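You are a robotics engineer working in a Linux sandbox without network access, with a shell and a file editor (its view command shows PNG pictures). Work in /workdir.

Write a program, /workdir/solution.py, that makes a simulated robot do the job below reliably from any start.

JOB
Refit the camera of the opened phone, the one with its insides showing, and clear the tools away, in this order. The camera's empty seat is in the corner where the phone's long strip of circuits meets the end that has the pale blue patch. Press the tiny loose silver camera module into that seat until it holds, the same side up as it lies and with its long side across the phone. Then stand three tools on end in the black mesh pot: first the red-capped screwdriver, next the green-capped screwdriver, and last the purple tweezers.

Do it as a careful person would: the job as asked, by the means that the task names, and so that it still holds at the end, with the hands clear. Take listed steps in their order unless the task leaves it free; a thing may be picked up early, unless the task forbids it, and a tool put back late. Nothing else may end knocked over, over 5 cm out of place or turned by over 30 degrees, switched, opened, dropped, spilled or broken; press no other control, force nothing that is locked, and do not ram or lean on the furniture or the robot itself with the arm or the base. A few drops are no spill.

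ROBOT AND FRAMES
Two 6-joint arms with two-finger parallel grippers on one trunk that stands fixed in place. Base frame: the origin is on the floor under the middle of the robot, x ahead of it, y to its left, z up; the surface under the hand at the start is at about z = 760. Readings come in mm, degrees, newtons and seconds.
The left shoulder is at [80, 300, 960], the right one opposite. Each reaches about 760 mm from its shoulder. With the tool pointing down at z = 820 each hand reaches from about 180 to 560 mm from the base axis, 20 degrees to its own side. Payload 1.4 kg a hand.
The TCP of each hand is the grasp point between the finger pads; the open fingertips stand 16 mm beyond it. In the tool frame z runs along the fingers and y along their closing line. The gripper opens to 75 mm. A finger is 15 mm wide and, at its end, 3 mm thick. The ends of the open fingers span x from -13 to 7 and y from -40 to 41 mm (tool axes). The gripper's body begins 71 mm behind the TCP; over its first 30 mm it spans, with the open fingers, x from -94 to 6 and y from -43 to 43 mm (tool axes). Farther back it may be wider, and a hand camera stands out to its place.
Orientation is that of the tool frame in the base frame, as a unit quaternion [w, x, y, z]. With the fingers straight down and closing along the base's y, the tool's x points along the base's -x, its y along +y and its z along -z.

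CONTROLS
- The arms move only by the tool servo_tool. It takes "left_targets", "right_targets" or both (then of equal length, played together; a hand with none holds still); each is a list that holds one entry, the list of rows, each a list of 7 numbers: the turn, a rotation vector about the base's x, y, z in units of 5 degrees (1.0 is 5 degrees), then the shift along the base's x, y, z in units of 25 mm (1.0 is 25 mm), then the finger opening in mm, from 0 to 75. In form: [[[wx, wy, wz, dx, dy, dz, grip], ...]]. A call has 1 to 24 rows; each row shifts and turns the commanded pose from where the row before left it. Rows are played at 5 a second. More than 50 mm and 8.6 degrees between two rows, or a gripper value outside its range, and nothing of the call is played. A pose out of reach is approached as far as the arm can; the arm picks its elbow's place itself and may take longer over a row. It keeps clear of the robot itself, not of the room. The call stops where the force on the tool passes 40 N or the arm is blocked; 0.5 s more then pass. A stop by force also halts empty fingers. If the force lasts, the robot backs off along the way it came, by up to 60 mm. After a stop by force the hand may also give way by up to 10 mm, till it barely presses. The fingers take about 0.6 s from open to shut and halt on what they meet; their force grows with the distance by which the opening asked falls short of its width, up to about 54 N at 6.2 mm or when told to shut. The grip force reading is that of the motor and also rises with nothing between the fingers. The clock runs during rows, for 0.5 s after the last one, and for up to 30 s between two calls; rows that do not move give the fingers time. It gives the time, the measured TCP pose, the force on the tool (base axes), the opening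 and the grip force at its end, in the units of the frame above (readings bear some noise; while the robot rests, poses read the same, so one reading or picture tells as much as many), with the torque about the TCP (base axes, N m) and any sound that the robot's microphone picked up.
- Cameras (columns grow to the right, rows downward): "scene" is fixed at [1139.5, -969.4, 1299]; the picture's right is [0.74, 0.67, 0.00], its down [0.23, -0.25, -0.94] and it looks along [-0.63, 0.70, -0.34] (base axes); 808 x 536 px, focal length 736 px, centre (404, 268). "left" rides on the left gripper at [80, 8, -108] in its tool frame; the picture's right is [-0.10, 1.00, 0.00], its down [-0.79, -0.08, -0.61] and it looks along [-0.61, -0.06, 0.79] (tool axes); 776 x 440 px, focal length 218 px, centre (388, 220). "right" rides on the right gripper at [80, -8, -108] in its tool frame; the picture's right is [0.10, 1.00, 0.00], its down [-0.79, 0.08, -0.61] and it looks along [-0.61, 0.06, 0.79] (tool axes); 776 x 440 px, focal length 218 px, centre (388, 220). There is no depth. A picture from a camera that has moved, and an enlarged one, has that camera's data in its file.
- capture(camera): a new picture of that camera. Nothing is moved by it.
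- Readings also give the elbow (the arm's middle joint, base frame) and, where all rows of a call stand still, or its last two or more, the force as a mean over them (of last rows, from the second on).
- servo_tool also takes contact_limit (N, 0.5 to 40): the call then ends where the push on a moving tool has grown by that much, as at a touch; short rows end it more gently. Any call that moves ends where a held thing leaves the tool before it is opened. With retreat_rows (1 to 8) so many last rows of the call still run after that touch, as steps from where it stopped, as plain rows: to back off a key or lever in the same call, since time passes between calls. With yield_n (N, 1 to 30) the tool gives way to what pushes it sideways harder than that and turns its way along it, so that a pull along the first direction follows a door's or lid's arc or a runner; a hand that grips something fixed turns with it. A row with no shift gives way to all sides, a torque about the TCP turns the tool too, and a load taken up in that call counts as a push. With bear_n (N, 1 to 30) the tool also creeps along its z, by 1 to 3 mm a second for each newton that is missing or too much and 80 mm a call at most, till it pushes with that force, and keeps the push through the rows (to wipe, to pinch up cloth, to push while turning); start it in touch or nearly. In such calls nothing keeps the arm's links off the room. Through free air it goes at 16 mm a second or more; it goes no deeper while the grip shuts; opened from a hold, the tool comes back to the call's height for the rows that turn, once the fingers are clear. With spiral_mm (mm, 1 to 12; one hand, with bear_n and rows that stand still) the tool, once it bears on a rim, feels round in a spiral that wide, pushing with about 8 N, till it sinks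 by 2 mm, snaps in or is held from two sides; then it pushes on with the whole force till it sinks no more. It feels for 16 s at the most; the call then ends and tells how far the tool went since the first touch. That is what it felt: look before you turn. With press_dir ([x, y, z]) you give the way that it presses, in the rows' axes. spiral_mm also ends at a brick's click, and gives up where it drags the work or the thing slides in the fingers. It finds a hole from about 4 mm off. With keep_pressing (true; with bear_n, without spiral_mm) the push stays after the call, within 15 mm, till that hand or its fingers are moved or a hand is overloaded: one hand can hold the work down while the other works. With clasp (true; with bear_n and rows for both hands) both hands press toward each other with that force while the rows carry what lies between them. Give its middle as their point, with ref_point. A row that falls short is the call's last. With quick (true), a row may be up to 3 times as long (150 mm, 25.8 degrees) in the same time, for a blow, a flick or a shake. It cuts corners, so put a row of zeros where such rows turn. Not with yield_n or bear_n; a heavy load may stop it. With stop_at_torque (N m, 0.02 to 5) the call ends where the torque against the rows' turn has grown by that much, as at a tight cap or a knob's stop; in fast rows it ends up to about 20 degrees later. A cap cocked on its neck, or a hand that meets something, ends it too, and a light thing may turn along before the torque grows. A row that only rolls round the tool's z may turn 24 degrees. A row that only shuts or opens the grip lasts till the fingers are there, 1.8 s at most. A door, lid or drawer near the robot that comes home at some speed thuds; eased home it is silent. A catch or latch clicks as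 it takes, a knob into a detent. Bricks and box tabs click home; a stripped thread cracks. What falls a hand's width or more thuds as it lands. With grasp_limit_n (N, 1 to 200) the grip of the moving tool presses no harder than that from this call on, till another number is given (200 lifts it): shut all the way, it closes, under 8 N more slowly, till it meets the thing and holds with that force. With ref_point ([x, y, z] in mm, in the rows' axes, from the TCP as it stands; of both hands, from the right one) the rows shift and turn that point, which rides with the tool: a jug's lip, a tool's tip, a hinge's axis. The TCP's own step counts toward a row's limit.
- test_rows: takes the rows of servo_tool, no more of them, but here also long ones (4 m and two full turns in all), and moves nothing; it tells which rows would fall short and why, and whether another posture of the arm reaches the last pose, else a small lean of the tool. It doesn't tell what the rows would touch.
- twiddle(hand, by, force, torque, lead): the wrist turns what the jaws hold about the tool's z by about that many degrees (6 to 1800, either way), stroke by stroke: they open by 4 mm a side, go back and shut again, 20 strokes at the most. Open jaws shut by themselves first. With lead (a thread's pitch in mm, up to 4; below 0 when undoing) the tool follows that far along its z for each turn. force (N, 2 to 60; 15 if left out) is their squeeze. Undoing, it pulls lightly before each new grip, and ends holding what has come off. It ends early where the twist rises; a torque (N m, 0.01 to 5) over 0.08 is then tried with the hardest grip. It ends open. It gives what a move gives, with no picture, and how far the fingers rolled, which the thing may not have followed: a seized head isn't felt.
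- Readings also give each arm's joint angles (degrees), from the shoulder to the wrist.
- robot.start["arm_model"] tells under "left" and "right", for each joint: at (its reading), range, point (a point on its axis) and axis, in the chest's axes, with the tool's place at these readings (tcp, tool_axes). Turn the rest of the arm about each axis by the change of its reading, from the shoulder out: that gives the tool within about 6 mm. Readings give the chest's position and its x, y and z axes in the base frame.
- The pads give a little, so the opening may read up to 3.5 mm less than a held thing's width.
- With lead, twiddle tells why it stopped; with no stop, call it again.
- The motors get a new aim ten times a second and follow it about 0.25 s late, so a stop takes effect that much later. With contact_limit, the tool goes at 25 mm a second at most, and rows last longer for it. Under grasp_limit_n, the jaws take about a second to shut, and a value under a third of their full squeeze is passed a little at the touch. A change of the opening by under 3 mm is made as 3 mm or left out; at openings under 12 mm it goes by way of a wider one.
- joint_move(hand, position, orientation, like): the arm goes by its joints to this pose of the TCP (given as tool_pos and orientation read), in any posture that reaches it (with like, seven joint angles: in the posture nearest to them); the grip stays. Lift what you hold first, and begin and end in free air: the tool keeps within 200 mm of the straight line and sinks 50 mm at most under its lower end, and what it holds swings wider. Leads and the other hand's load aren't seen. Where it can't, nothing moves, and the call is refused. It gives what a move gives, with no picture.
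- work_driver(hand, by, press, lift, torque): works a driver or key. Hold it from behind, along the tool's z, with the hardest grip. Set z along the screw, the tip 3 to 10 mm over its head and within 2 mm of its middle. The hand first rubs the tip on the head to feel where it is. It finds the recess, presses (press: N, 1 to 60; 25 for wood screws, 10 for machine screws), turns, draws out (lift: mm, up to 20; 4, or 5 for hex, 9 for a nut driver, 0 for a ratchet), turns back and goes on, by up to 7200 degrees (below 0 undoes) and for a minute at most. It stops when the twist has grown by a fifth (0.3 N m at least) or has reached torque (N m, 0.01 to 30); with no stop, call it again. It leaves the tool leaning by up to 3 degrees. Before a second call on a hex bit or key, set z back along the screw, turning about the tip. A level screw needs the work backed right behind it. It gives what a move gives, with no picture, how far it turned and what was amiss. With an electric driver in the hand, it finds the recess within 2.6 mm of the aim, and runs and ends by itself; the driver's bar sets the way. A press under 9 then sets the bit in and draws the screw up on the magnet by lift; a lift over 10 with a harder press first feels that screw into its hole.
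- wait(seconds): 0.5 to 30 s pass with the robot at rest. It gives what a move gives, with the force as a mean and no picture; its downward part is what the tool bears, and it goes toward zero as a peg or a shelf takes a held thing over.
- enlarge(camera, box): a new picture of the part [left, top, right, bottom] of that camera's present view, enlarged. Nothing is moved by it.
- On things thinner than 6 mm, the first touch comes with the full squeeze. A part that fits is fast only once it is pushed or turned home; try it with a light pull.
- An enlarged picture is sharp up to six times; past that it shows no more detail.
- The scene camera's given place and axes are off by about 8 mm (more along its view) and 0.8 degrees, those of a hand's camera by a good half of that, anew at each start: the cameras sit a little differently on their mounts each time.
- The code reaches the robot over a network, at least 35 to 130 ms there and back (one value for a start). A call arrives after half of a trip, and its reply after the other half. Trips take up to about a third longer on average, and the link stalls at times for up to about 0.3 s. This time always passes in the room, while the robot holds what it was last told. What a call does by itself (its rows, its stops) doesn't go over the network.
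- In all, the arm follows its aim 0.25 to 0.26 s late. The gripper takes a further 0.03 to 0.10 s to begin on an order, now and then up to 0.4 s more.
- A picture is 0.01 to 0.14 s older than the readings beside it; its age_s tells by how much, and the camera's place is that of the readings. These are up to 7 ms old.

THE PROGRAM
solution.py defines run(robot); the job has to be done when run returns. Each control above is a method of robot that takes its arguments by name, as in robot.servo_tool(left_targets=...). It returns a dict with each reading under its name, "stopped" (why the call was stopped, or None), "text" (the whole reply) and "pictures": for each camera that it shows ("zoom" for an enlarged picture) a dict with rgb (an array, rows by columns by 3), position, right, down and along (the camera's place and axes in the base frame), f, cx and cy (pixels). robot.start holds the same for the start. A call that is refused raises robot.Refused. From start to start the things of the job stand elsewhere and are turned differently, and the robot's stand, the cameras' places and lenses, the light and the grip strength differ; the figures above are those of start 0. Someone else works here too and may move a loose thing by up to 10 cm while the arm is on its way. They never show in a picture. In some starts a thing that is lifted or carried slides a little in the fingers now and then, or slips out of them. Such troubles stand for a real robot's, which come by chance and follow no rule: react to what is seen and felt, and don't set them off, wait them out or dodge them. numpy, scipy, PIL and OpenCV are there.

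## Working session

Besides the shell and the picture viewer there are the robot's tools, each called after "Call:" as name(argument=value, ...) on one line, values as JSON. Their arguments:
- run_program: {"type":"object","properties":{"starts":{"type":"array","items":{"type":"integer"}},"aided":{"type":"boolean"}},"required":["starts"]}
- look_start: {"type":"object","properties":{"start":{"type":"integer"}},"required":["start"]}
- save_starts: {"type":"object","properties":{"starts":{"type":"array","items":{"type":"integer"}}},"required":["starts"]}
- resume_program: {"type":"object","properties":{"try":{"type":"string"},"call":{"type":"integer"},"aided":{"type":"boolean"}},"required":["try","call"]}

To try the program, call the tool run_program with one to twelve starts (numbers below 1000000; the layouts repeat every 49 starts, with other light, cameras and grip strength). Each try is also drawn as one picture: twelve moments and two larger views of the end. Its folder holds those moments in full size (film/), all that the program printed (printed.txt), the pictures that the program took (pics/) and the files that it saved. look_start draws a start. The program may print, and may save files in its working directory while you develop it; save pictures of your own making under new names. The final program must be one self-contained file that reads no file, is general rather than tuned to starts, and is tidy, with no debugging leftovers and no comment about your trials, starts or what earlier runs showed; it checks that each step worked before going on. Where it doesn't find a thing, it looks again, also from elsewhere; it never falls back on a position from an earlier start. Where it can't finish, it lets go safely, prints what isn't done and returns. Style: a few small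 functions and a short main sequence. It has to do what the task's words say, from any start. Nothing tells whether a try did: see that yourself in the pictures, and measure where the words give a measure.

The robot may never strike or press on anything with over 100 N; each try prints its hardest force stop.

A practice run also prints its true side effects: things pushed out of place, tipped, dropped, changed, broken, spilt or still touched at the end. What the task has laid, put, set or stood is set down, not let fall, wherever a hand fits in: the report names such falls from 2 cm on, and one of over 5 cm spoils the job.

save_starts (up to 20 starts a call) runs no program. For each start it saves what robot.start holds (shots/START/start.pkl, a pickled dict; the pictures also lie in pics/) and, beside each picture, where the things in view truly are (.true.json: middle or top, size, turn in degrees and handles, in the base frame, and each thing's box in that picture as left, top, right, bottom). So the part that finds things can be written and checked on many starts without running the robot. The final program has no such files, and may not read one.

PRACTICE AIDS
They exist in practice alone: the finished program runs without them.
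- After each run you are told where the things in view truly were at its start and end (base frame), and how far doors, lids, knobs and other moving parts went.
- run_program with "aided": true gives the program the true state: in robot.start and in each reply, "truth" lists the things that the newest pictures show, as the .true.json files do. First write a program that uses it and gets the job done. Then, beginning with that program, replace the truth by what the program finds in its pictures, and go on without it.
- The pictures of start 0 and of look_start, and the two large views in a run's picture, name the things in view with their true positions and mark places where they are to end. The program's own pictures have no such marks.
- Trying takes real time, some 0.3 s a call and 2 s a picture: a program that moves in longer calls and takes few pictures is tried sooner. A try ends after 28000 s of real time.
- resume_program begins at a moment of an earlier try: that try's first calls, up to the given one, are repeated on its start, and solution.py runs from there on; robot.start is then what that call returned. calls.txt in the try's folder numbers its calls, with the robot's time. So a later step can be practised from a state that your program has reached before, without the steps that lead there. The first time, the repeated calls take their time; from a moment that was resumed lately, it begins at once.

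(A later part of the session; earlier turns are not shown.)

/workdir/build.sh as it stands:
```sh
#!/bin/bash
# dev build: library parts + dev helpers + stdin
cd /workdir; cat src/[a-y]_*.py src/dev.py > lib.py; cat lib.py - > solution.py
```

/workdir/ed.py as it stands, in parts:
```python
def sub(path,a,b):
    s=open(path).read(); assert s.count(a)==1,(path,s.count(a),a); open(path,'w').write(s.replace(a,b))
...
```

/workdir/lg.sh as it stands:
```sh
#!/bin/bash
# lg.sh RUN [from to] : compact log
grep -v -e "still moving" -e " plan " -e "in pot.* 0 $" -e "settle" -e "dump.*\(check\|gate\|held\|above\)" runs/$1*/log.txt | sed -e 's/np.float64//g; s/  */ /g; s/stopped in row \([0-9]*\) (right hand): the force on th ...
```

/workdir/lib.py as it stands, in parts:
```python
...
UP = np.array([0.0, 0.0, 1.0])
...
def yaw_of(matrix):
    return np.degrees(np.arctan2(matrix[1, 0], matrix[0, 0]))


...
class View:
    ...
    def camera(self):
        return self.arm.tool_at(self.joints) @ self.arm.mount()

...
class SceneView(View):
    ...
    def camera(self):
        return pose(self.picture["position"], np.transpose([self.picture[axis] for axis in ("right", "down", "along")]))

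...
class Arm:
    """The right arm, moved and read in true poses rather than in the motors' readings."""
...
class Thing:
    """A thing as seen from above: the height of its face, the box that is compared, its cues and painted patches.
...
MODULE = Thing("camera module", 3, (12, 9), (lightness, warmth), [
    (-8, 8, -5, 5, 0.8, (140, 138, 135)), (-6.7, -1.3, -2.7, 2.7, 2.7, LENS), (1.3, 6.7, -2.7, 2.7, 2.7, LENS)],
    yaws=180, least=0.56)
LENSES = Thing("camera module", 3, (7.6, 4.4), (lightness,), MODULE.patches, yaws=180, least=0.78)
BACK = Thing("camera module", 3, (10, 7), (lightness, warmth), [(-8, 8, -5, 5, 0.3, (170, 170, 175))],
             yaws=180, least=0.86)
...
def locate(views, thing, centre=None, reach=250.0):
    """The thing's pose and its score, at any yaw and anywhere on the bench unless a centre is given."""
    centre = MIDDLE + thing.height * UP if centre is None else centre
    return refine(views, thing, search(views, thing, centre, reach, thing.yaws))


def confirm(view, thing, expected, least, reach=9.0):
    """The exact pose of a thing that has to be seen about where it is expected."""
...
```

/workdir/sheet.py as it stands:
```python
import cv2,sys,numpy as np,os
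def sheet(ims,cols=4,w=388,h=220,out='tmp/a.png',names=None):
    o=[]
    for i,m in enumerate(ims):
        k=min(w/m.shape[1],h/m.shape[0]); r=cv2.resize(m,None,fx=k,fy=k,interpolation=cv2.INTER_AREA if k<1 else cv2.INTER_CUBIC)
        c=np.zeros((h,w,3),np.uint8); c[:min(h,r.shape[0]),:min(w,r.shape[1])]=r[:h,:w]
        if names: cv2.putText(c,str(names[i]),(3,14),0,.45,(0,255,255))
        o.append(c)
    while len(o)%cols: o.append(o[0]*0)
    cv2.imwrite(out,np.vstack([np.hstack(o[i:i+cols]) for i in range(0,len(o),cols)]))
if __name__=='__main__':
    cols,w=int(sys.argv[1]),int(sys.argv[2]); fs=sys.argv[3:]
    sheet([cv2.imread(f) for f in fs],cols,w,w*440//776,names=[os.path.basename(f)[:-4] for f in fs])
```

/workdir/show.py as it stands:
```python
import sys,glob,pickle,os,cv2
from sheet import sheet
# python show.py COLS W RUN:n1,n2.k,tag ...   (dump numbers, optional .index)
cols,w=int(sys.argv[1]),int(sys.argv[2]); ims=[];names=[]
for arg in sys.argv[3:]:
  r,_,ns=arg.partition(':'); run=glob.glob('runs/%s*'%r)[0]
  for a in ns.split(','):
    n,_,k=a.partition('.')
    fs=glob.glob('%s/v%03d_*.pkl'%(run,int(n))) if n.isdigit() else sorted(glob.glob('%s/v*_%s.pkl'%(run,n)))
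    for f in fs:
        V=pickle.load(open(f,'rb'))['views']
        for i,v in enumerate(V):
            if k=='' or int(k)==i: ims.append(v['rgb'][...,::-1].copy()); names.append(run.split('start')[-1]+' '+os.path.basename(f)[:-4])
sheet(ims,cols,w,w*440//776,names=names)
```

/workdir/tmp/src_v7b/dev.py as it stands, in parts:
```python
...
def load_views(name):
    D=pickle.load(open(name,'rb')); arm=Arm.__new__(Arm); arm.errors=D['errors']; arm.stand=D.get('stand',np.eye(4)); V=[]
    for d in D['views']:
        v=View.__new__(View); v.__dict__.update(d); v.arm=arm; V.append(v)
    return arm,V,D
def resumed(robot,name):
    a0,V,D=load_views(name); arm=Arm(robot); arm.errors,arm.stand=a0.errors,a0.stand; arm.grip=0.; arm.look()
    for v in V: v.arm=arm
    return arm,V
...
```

Call:
resume_program(try="032_start294", call=86)

```text
start 294: the program crashed; ended at 167 s after 20 calls; force stops 0; side effects: rear camera tipped; picture: runs/033_start294/film.png
truly, at the start (base frame, mm): opened phone middle [419.0, -161.0, 763.0], turned 144.0 degrees; red-capped screwdriver middle [478.0, -267.0, 766.0], turned 87.0 degrees; pen pot middle [624.0, -197.0, 809.0], turned 109.0 degrees; green-capped screwdriver middle [482.0, -310.0, 766.0], turned 87.0 degrees; purple tweezers middle [478.0, -373.0, 764.0], turned -171.0 degrees; steel pry card middle [463.0, -310.0, 760.0], turned -138.0 degrees; purple tweezers leg middle [481.0, -375.0, 764.0], turned to -0.0 degrees (shut 0.0, open 1.0); heating plate switch middle [463.0, -418.0, 780.0], turned to -11.0 degrees (shut -11.0, open 11.0); green swivel cap middle [543.0, -302.0, 770.0], turned to -2.9 degrees (shut 0.0, open 360.0); red swivel cap middle [539.0, -259.0, 770.0], turned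 to -2.9 degrees (shut 0.0, open 360.0); steel tweezers leg middle [548.0, -329.0, 763.0], turned to -0.0 degrees (shut 0.0, open 1.0); steel tweezers middle [543.0, -325.0, 763.0], turned -154.0 degrees; camera module middle [540.0, -170.0, 761.0], turned -82.0 degrees; tape roll middle [616.0, -370.0, 770.0], turned -160.0 degrees; heating plate dial middle [464.0, -541.0, 788.0], turned to 0.0 degrees (shut 0.0, open 240.0); bubble wrap middle [632.0, -366.0, 761.0], its own corners [[583.0, -314.0, 761.0], [577.0, -410.0, 761.0], [680.0, -418.0, 761.0], [687.0, -322.0, 761.0]], 100% lying open
truly, at the end (base frame, mm): opened phone middle [419.0, -161.0, 763.0], turned 144.0 degrees; red-capped screwdriver middle [478.0, -267.0, 766.0], turned 87.0 degrees; pen pot middle [624.0, -197.0, 809.0], turned 109.0 degrees; green-capped screwdriver middle [482.0, -310.0, 766.0], turned 87.0 degrees; purple tweezers middle [478.0, -373.0, 764.0], turned -171.0 degrees; camera module middle [481.0, -225.0, 761.0], turned -34.0 degrees; opened phone side key middle [429.0, -215.0, 764.0], slid to -0.0 (shut 0.0, open 1.0); red swivel cap middle [539.0, -259.0, 770.0], turned to -2.9 degrees (shut 0.0, open 360.0); steel pry card middle [463.0, -310.0, 760.0], turned -138.0 degrees; green swivel cap middle [543.0, -302.0, 770.0], turned to -2.9 degrees (shut 0.0, open 360.0); steel tweezers middle [543.0, -325.0, 763.0], turned -154.0 degrees; steel tweezers leg middle [548.0, -329.0, 763.0], turned to -0.0 degrees (shut 0.0, open 1.0); purple tweezers leg middle [481.0, -375.0, 764.0], turned to -0.0 degrees (shut 0.0, open 1.0); heating plate switch middle [463.0, -418.0, 780.0], turned to -11.0 degrees (shut -11.0, open 11.0); tape roll middle [616.0, -370.0, 770.0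], turned -160.0 degrees; cracked black phone middle [505.0, -4.0, 764.0], turned -88.0 degrees
truly, parts that move: purple tweezers leg turns from 0 (shut) to 1 (open) degrees: -0 at the start, -0 to -0 on the way, -0 at the end; heating plate switch turns from -11 (shut) to 11 (open) degrees: -11 at the start, -11 to -11 on the way, -11 at the end; green swivel cap turns from 0 (shut) to 360 (open) degrees: -2.9 at the start, -2.9 to -2.9 on the way, -2.9 at the end; red swivel cap turns from 0 (shut) to 360 (open) degrees: -2.9 at the start, -2.9 to -2.9 on the way, -2.9 at the end; steel tweezers leg turns from 0 (shut) to 1 (open) degrees: -0 at the start, -0 to -0 on the way, -0 at the end; heating plate dial turns from 0 (shut) to 240 (open) degrees: 0 at the start, 0 to 0 on the way, 0 at the end; cracked black phone side key slides from 0 (shut) to 1 (open) mm: -0 at the start, -0 to -0 on the way, -0 at the end; opened phone side key slides from 0 (shut) to 1 (open) mm: -0 at the start, -0 to -0 on the way, -0 at the end
Traceback (most recent call last):
  File "solution.py", line 1182, in run
    if refit_camera(bench): print('done'); break
       ~~~~~~~~~~~~^^^^^^^
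  File "solution.py", line 1055, in refit_camera
    (side, module, flat), seat = find_module(bench, phone), phone @ SEAT_IN_PHONE
                                 ~~~~~~~~~~~^^^^^^^^^^^^^^
  File "solution.py", line 953, in find_module
    return *seek_module(bench, spot), False
            ~~~~~~~~~~~^^^^^^^^^^^^^
  File "solution.py", line 961, in seek_module
    view = bench.arm.look(centre, 3)
  File "solution.py", line 325, in look
    whole = View(self, self.robot.start["pictures"]["right"])
                       ~~~~~~~~~~~~~~~~~~~~~~~~~~~~^^^^^^^^^
KeyError: 'right'
```

```bash
cd /workdir && python - <<'EOF'
from ed import *
sub('src/dev.py','''    a0,V,D=load_views(name); arm=Arm(robot);''','''    robot.start['pictures']=robot.capture(camera='right')['pictures']
    a0,V,D=load_views(name); arm=Arm(robot);''')
EOF
./build.sh <tmp/res294.txt
```

```text
(no output)
```

Call:
resume_program(try="032_start294", call=86)

```text
start 294: the program ran to its end; ended at 764 s after 464 calls; force stops 0; side effects: none; picture: runs/034_start294/film.png
truly, at the start (base frame, mm): opened phone middle [419.0, -161.0, 763.0], turned 144.0 degrees; red-capped screwdriver middle [478.0, -267.0, 766.0], turned 87.0 degrees; pen pot middle [624.0, -197.0, 809.0], turned 109.0 degrees; green-capped screwdriver middle [482.0, -310.0, 766.0], turned 87.0 degrees; purple tweezers middle [478.0, -373.0, 764.0], turned -171.0 degrees; steel pry card middle [463.0, -310.0, 760.0], turned -138.0 degrees; purple tweezers leg middle [481.0, -375.0, 764.0], turned to -0.0 degrees (shut 0.0, open 1.0); heating plate switch middle [463.0, -418.0, 780.0], turned to -11.0 degrees (shut -11.0, open 11.0); green swivel cap middle [543.0, -302.0, 770.0], turned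 to -2.9 degrees (shut 0.0, open 360.0); red swivel cap middle [539.0, -259.0, 770.0], turned to -2.9 degrees (shut 0.0, open 360.0); steel tweezers leg middle [548.0, -329.0, 763.0], turned to -0.0 degrees (shut 0.0, open 1.0); steel tweezers middle [543.0, -325.0, 763.0], turned -154.0 degrees; camera module middle [540.0, -170.0, 761.0], turned -82.0 degrees; tape roll middle [616.0, -370.0, 770.0], turned -160.0 degrees; heating plate dial middle [464.0, -541.0, 788.0], turned to 0.0 degrees (shut 0.0, open 240.0); bubble wrap middle [632.0, -366.0, 761.0], its own corners [[583.0, -314.0, 761.0], [577.0, -410.0, 761.0], [680.0, -418.0, 761.0], [687.0, -322.0, 761.0]], 100% lying open
truly, at the end (base frame, mm): opened phone middle [416.0, -161.0, 763.0], turned 143.0 degrees; red-capped screwdriver middle [478.0, -267.0, 766.0], turned 87.0 degrees; pen pot middle [624.0, -197.0, 809.0], turned 109.0 degrees; green-capped screwdriver middle [482.0, -310.0, 766.0], turned 87.0 degrees; purple tweezers middle [428.0, -377.0, 764.0], turned -161.0 degrees; steel pry card middle [463.0, -310.0, 760.0], turned -138.0 degrees; purple tweezers leg middle [431.0, -379.0, 764.0], turned to -0.0 degrees (shut 0.0, open 1.0); heating plate switch middle [463.0, -418.0, 780.0], turned to -11.0 degrees (shut -11.0, open 11.0); camera module middle [494.0, -236.0, 761.0], turned 129.0 degrees; green swivel cap middle [543.0, -302.0, 770.0], turned to -3.0 degrees (shut 0.0, open 360.0); red swivel cap middle [539.0, -259.0, 770.0], turned to -3.0 degrees (shut 0.0, open 360.0); steel tweezers leg middle [548.0, -329.0, 763.0], turned to -0.0 degrees (shut 0.0, open 1.0); steel tweezers middle [543.0, -325.0, 763.0], turned -154.0 degrees; white phone middle [506.0, 79.0,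 765.0], turned -85.0 degrees; yellowed phone case middle [506.0, 79.0, 765.0], turned -85.0 degrees; heating plate dial middle [464.0, -541.0, 788.0], turned to 0.0 degrees (shut 0.0, open 240.0)
truly, parts that move: purple tweezers leg turns from 0 (shut) to 1 (open) degrees: -0 at the start, -0 to -0 on the way, -0 at the end; heating plate switch turns from -11 (shut) to 11 (open) degrees: -11 at the start, -11 to -11 on the way, -11 at the end; green swivel cap turns from 0 (shut) to 360 (open) degrees: -2.9 at the start, -3 to -2.9 on the way, -3 at the end; red swivel cap turns from 0 (shut) to 360 (open) degrees: -2.9 at the start, -3 to -2.9 on the way, -3 at the end; steel tweezers leg turns from 0 (shut) to 1 (open) degrees: -0 at the start, -0 to -0 on the way, -0 at the end; heating plate dial turns from 0 (shut) to 240 (open) degrees: 0 at the start, 0 to 0 on the way, 0 at the end; opened phone side key slides from 0 (shut) to 1 (open) mm: -0 at the start, -0 to -0 on the way, -0 at the end; cracked black phone side key slides from 0 (shut) to 1 (open) mm: -0 at the start, -0 to -0 on the way, -0 at the end
the fingers missed the camera module
the fingers missed the camera module
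the fingers missed the camera module
stopped in row 15 (right hand): the held thing left the tool
```

```bash
cd /workdir && ./lg.sh 034 | grep -v -e " step " -e "scene" -e bared | head -150; python show.py 4 480 034:tipped
```

```text
159 dump 1 over
159 find pot [ 625.03 -194.01 766. ] yaw 1.8 0.92
159 foot seen 1.0
159 find phone [ 420.47 -158.84 763. ] yaw 144.1 0.72
159 find module [ 546. -326.59 763. ] yaw 24.5 0.45
168 dump 3 seek
168 seek module False [ 542.48 -263.29 765. ] yaw -20.1 0.5 0.0
168 seek module True [ 480.11 -223.98 765. ] yaw 56.2 0.94 0.21481481
168 turn over [ 0. 0. 13.] yaw 90.0 (0, 0, 16, 24) at [ 400. -315. 763.] yaw -3.7
180 confirm camera module [ 1.63 -0.3 0. ] yaw -0.4 0.8
180 dump 5 confirm
187 bear 3 tip [ 482.77 -221.54 760.37] w 24.0 [-3.7, -0.6, 3.4] []
187 touch [1.19 0.87 0.16]
190 shut [ 1.11 0.74 -0.15] 16.0
190 carry 0.0 [ 400. -315. 776.16] yaw 86.3 lifts [ 0. -0. -0. -0. -0. -0. -0. -0. -0. -0. -0. -0. -0.]
206 bear 3 tip [ 401.39 -315.36 759.98] w 16.0 [-2.6, 0.5, 5.1] []
206 touch [ 1.63 -0.47 -0.18]
225 confirm camera module [-0.46 -2.52 0. ] yaw 0.9 0.84
225 dump 8 confirm
232 bear 3 tip [ 399.7 -311.43 763.94] w 29.0 [-3.0, 0.7, 6.9] []
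232 touch [ 0.29 1.53 -1.13]
234 shut [ 2.23 0.39 -0.15] 16.0
248 bear 3 tip [ 398.39 -324.09 765.45] w 15.8 [-4.6, -1.8, 5.4] []
248 touch [-0.56 0.02 0.8 ]
249 dump 10 tipped
254 dump 11 tipped
269 confirm camera module [-2.63 9.3 0. ] yaw 6.3 0.36
269 dump 13 confirm
276 bear 3 tip [ 398.69 -312.19 764.11] w 28.8 [-4.2, 1.1, 3.9] []
276 touch [-0.65 0.84 -0.9 ]
280 shut [ 3.6 -0.32 -0.28] 0.0
283 TROUBLE the fingers missed the camera module []
311 dump 14 over
311 find pot [ 624.45 -194.15 766. ] yaw 2.6 0.9
311 foot seen 1.0
311 find phone [ 419.53 -158.56 763. ] yaw 144.2 0.74
311 find module [ 543.51 -327.9 763. ] yaw 25.1 0.46
319 dump 16 seek
319 seek module False [ 477.03 -173.13 765. ] yaw 54.5 0.59 3.7
319 seek module True [ 490.38 -281.26 765. ] yaw 132.4 0.71 0.0
322 dump 17 seek
322 seek module False [ 413.25 -188.69 765. ] yaw 137.8 0.48 4.5
322 seek module True [ 491.13 -281.38 765. ] yaw 133.2 0.7 0.0
329 dump 18 seek
329 seek module False [ 575.14 -387.56 765. ] yaw 115.4 0.6 0.0
329 seek module True [ 493.06 -286.77 765. ] yaw 41.5 0.81 0.0
335 dump 19 seek
335 seek module False [ 414.28 -152.17 765. ] yaw 138.8 0.59 1.5
335 seek module True [ 359.4 -137.59 765. ] yaw 131.3 0.75 4.5
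340 dump 20 seek
340 seek module False [ 464.35 -304.37 765. ] yaw 8.8 0.59 0.0
340 seek module True [ 399.65 -332.96 765. ] yaw 0.4 0.9 0.0
340 turn over [ 0. 0. 13.] yaw 90.0 (0, 0, 16, 24) at [ 505. -210. 763.] yaw 0.4
350 confirm camera module [ 0.15 -0.24 0. ] yaw 0.3 0.92
350 dump 22 confirm
355 bear 3 tip [ 399.82 -333.79 759.8 ] w 24.0 [-4.6, -0.2, 6.1] []
355 touch [-0.26 0.01 -0.2 ]
358 shut [2.46 0.03 0.2 ] 16.0
358 carry 0.0 [ 505. -210. 776.] yaw 90.4 lifts [ 0. -0. -0. -0. -0. -0. -0. -0. -0. -0. -0. -0. -0.]
372 bear 3 tip [ 505.14 -208.93 760.34] w 16.0 [-2.5, -0.1, 5.2] []
372 touch [0.3 1.12 0.34]
392 confirm camera module [-1.18 -2.9 0. ] yaw 1.2 0.88
392 dump 25 confirm
398 bear 3 tip [ 504.38 -207.42 764.7 ] w 29.0 [-4.5, -0.1, 4.3] []
398 touch [ 0.78 1. -0.34]
401 shut [ 2.41 0.13 -0.21] 16.0
421 bear 3 tip [ 505.89 -219.53 763.63] w 16.0 [-9.6, -4.7, 4.3] []
421 touch [ 1.77 0.03 -1.04]
423 dump 27 tipped
430 dump 28 tipped
445 confirm camera module [ 0.92 11.7 0. ] yaw 0.8 0.41
445 dump 30 confirm
452 bear 3 tip [ 502.47 -208.01 764.76] w 28.8 [-5.8, -0.2, 4.9] []
452 touch [-0.99 0.4 -0.3 ]
456 shut [ 5.17 0.6 -0.31] 0.0
459 TROUBLE the fingers missed the camera module []
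484 dump 31 over
484 find pot [ 623.44 -193.61 766. ] yaw 1.8 0.9
484 foot seen 1.0
484 find phone [ 417.27 -158.57 763. ] yaw 143.9 0.73
484 find module [ 540.82 -328.81 763. ] yaw 24.7 0.46
491 dump 33 seek
491 seek module False [ 482.91 -173.83 765. ] yaw 59.1 0.55 4.537037
491 seek module True [ 503.85 -229.07 765. ] yaw 9.7 0.95 0.0
491 turn over [ 0. 0. 13.] yaw 90.0 (0, 0, 16, 24) at [ 520. -195. 763.] yaw 9.5
504 confirm camera module [1.88 0.27 0. ] yaw 0.4 0.9
504 dump 35 confirm
510 bear 3 tip [ 506.96 -227.5 760.47] w 24.0 [-5.7, -1.2, 4.0] []
510 touch [0.71 0.68 0.47]
513 shut [ 2.6 0.18 -0.34] 16.0
513 carry 0.0 [ 520. -195. 776.47] yaw 99.5 lifts [ 0. -0. -0. -0. -0. -0. -0. -0. -0. -0. -0. -0. -0.]
525 bear 3 tip [ 520.33 -194.74 760.42] w 16.0 [-4.9, -1.5, 3.8] []
525 touch [ 0.52 0.32 -0.06]
546 confirm camera module [-1.69 -3. 0. ] yaw 0.6 0.87
546 dump 38 confirm
553 bear 3 tip [ 518.79 -193.17 764.4 ] w 29.0 [-1.1, -0.5, 4.5] []
553 touch [ 0.76 0.65 -0.64]
556 shut [ 1.97 0.44 -0.5 ] 16.0
572 bear 3 tip [ 521.6 -204.58 763.5 ] w 16.0 [-5.0, -2.9, 4.9] []
572 touch [ 1.51 0.29 -1.23]
573 dump 40 tipped
580 dump 41 tipped
594 confirm camera module [-1.01 11.26 0. ] yaw 0.8 0.45
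594 dump 43 confirm
600 bear 3 tip [ 517.32 -193.07 763.95] w 29.0 [-9.2, -0.2, 5.4] []
600 touch [-0.58 0.75 -1.11]
603 shut [2.18 0.37 0.31] 15.8
617 bear 3 tip [ 519.73 -205.67 763.47] w 15.8 [-6.6, -3.9, 5.6] []
617 touch [-0.34 -0.76 -1.29]
618 dump 45 tipped
624 dump 46 tipped
639 confirm camera module [ -0.26 -10.32 0. ] yaw 0.8 0.72
639 dump 48 confirm
645 bear 3 tip [ 520.57 -202.81 764.3 ] w 28.8 [-5.1, 0.4, 4.3] []
645 touch [ 1.14 1.23 -0.76]
648 shut [ 2.37 1.36 -0.1 ] 16.0
662 bear 3 tip [ 523.22 -215.57 763.6 ] w 16.0 [-9.6, -5.5, 5.8] []
662 touch [ 1.63 -0.41 -1.19]
664 dump 50 tipped
670 dump 51 tipped
684 confirm camera module [-1.94 9.54 0. ] yaw -0.1 0.46
684 dump 53 confirm
693 bear 3 tip [ 520.07 -203.66 764.29] w 29.0 [-3.2, -1.1, 4.5] []
693 touch [ 0.61 0.44 -0.71]
696 shut [ 1.39 0.9 -0.52] 0.0
700 TROUBLE the fingers missed the camera module []
725 dump 54 over
725 find pot [ 624.32 -193.72 766. ] yaw 3.4 0.9
725 foot seen 1.0
725 find phone [ 417.17 -158.27 763. ] yaw 143.8 0.73
725 find module [ 528.92 -224.64 763. ] yaw 7.7 0.77
725 module in seat [-31.45 61.88 0. ] yaw 133.9
725 grip [ 0. 0. 13.] yaw 90.0 (0, 0, 16, 28) goal [ 460.42 -213.47 772. ] yaw 53.8 True
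742 confirm camera module [ 1.98 -0.15 0. ] yaw 0.1 0.97
742 dump 57 confirm
747 bear 3 tip [ 531.23 -223.52 760.45] w 28.0 [-7.3, -0.8, 4.0] []
747 touch [0.49 1.01 0.45]
750 shut [ 3.46 0.24 -0.36] 16.0
750 carry 0.0 [ 470.1 -220.56 791.45] yaw 143.8 lifts [ 0. -0. -0. -0. -0. -0. -0. -0. -0. -0. -0. -0. -0.]
758 TROUBLE stopped in row 15 (right hand): the held thing left the tool []
```

View /workdir/tmp/a.png

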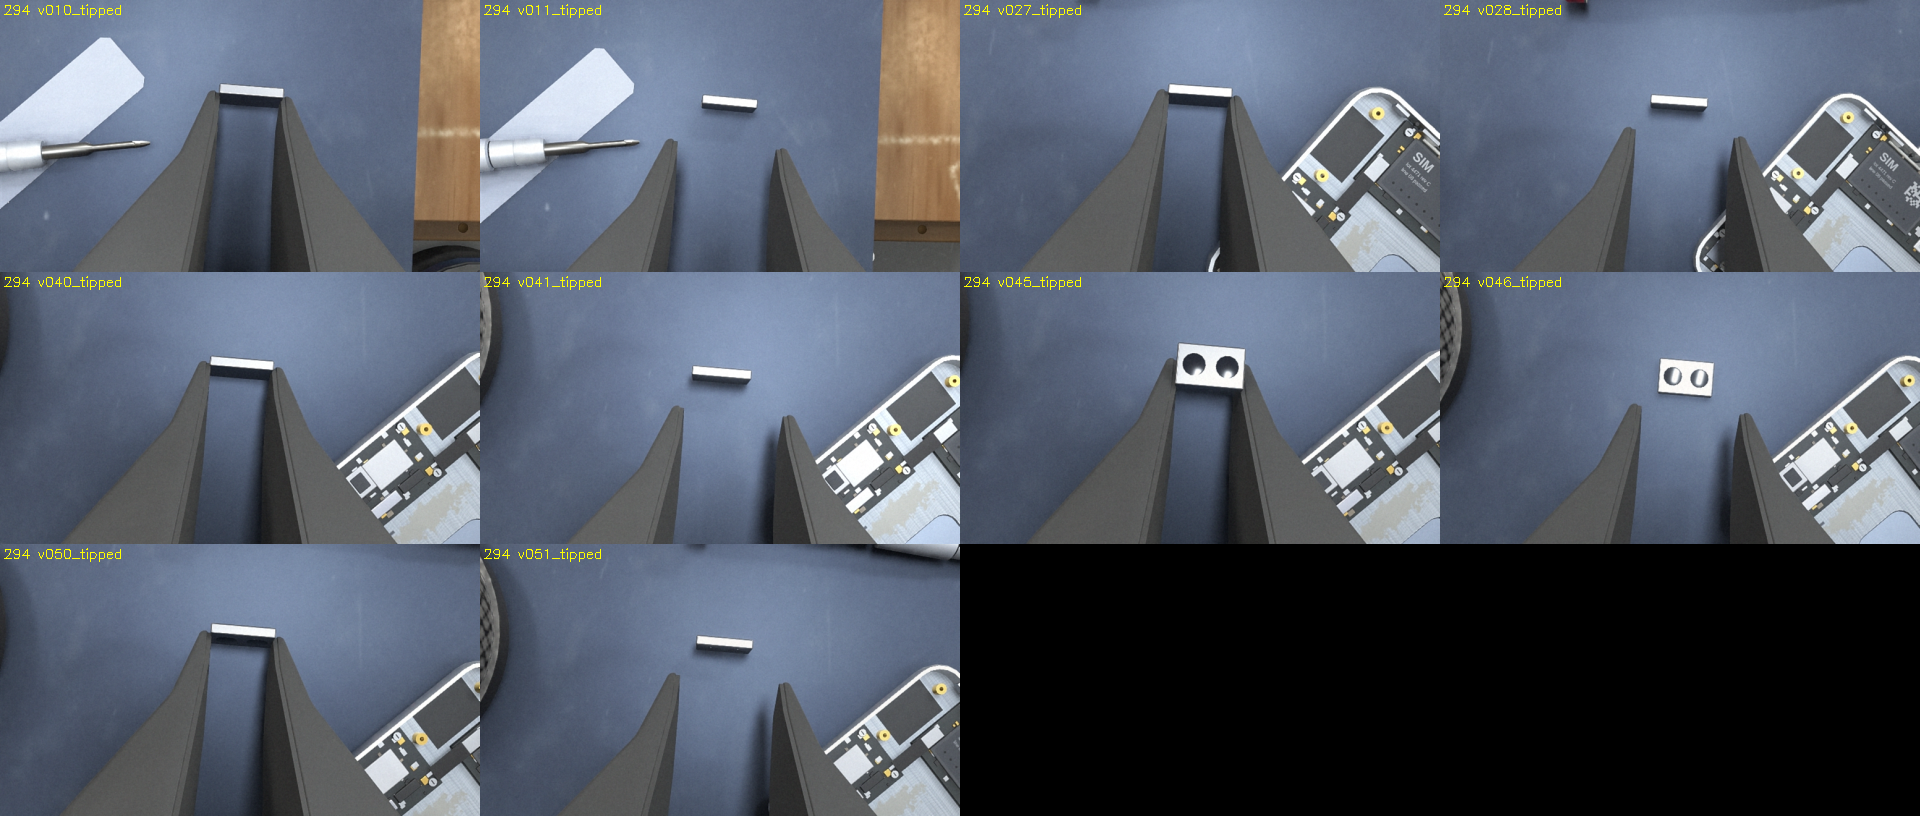

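```bash
cd /workdir && cat > t_edge.py <<'EOF'
from lib import *
import glob
Ts=[Thing("e",10,h,(lightness,),[(-8,8,-1.5,1.5,0,(220,220,220))],180) for h in ((10,5),(12,7),(12,9))]
for f in sorted(glob.glob('runs/034*/v*tipped.pkl'))[1::2]+sorted(glob.glob('runs/034*/v*confirm.pkl'))[:3]:
    arm,V,D=load_views(f); v=V[0]; c=v.camera(); ray=c[:3,:3]@np.linalg.inv(v.lens)@[388,220,1]; centre=c[:3,3]+ray*(763-c[2,3])/ray[2]
    o=[locate(V,t,centre+7*UP,20) for t in Ts]
    print(f[18:],centre[:2].round(),' | '.join('%s %.0f %.2f'%(p[:2,3].round(1),yaw_of(p),s) for p,s in o))
EOF
python t_edge.py
```

```text
v011_tipped.pkl [ 400. -318.] [ 397.4 -327.7] 177 0.67 | [ 397.4 -327.7] 177 0.61 | [ 397.4 -327.7] 177 0.59
v028_tipped.pkl [ 504. -213.] [ 505.7 -222.9] 2 0.62 | [ 505.7 -223. ] 2 0.55 | [ 505.7 -223. ] 2 0.52
v041_tipped.pkl [ 519. -198.] [ 521.3 -207.7] 10 0.58 | [ 521.3 -207.8] 11 0.50 | [ 521.3 -207.8] 11 0.47
v046_tipped.pkl [ 519. -198.] [ 520.  -209.8] 10 0.55 | [ 520.  -209.8] 10 0.47 | [ 519.9 -209.7] 10 0.46
v051_tipped.pkl [ 521. -209.] [ 522.4 -219.3] 11 0.62 | [ 522.5 -219.3] 11 0.54 | [ 522.5 -219.3] 11 0.51
v005_confirm.pkl [ 480. -224.] [ 471.4 -213.7] 54 0.59 | [ 503. -207.] -171 0.74 | [ 503.1 -207. ] -170 0.72
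v008_confirm.pkl [ 400. -316.] [ 398.4 -335.3] 177 0.55 | [ 398.8 -335.3] 178 0.50 | [ 399.8 -335.3] 178 0.48
v013_confirm.pkl [ 400. -318.] [ 397.4 -328. ] 179 0.75 | [ 397.4 -328. ] -1 0.67 | [ 397.4 -328. ] 179 0.53
```

```bash
cd /workdir && cat > t_edge.py <<'EOF'
from lib import *
import glob
for f in sorted(glob.glob('runs/%s*/v*tipped.pkl'%sys.argv[1]))[1::2]+sorted(glob.glob('runs/%s*/v*confirm.pkl'%sys.argv[1])):
    arm,V,D=load_views(f); v=V[0]; c=v.camera(); ray=c[:3,:3]@np.linalg.inv(v.lens)@[388,220,1]; centre=c[:3,3]+ray*(763-c[2,3])/ray[2]
    o=[locate(V,t,centre,15) for t in (BACK,LENSES,MODULE)]
    print(f[18:],centre[:2].round(),' | '.join('%s %.0f %.2f'%(p[:2,3].round(1),yaw_of(p),s) for p,s in o))
EOF
python t_edge.py 034; python show.py 4 480 034:confirm
```

```text
v011_tipped.pkl [ 400. -318.] [ 396.9 -331.9] 178 0.41 | [ 396.  -324.9] 177 0.51 | [ 397.2 -325. ] 177 0.47
v028_tipped.pkl [ 504. -213.] [ 505.7 -208.8] 93 0.40 | [ 504.5 -220.2] 3 0.55 | [ 505.2 -220.1] -177 0.49
v041_tipped.pkl [ 519. -198.] [ 532.2 -190. ] 116 0.00 | [ 522.8 -204.6] 11 0.57 | [ 520.5 -205.1] 10 0.49
v046_tipped.pkl [ 519. -198.] [ 519.7 -207.8] 10 0.78 | [ 519.8 -207.7] 10 0.72 | [ 519.8 -207.7] 10 0.68
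v051_tipped.pkl [ 521. -209.] [ 534.9 -201.4] 103 0.00 | [ 523.9 -216.1] 11 0.56 | [ 521.6 -216.7] 11 0.50
v005_confirm.pkl [ 480. -224.] [ 481.8 -222.4] 56 0.80 | [ 476.5 -218.4] 54 0.50 | [ 477.8 -223.4] 147 0.31
v008_confirm.pkl [ 400. -316.] [ 399.4 -317.5] 177 0.84 | [ 401.9 -305.7] 4 0.38 | [ 399.3 -317.5] -3 0.33
v013_confirm.pkl [ 400. -318.] [ 397.3 -310.3] 25 0.40 | [ 397.4 -327.3] -1 0.63 | [ 398.1 -307.2] 180 0.29
v022_confirm.pkl [ 400. -333.] [ 400.3 -333.8] 1 0.92 | [ 389.5 -316.6] 94 0.50 | [ 397.1 -331. ] 93 0.30
v025_confirm.pkl [ 505. -211.] [ 503.8 -212.9] 2 0.88 | [ 491.9 -202.1] 55 0.55 | [ 503.8 -213. ] 2 0.30
v030_confirm.pkl [ 504. -214.] [ 505.4 -203.6] 30 0.43 | [ 502.2 -218.6] 95 0.60 | [ 506.6 -200.3] 3 0.27
v035_confirm.pkl [ 504. -228.] [ 506.5 -228.2] 10 0.90 | [ 505.3 -221.2] 10 0.50 | [ 502.9 -225.9] 101 0.32
v038_confirm.pkl [ 520. -196.] [ 518.8 -198.2] 10 0.87 | [ 518.8 -206.4] 10 0.46 | [ 518.8 -198.4] 10 0.30
v043_confirm.pkl [ 519. -199.] [ 507.4 -207.3] 105 0.54 | [ 516.4 -205.1] 105 0.60 | [ 515.9 -186.8] 11 0.29
v048_confirm.pkl [ 519. -199.] [ 520.4 -208.4] 11 0.72 | [ 520.2 -207.9] 11 0.96 | [ 520.3 -208. ] 11 0.69
v053_confirm.pkl [ 521. -209.] [ 533.9 -227.3] 100 0.59 | [ 514.4 -212.3] 105 0.41 | [ 517.2 -198.8] 12 0.30
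v057_confirm.pkl [ 529. -224.] [ 530.9 -224.3] 8 0.46 | [ 530.9 -224.5] 8 0.97 | [ 530.9 -224.4] 8 0.83
```

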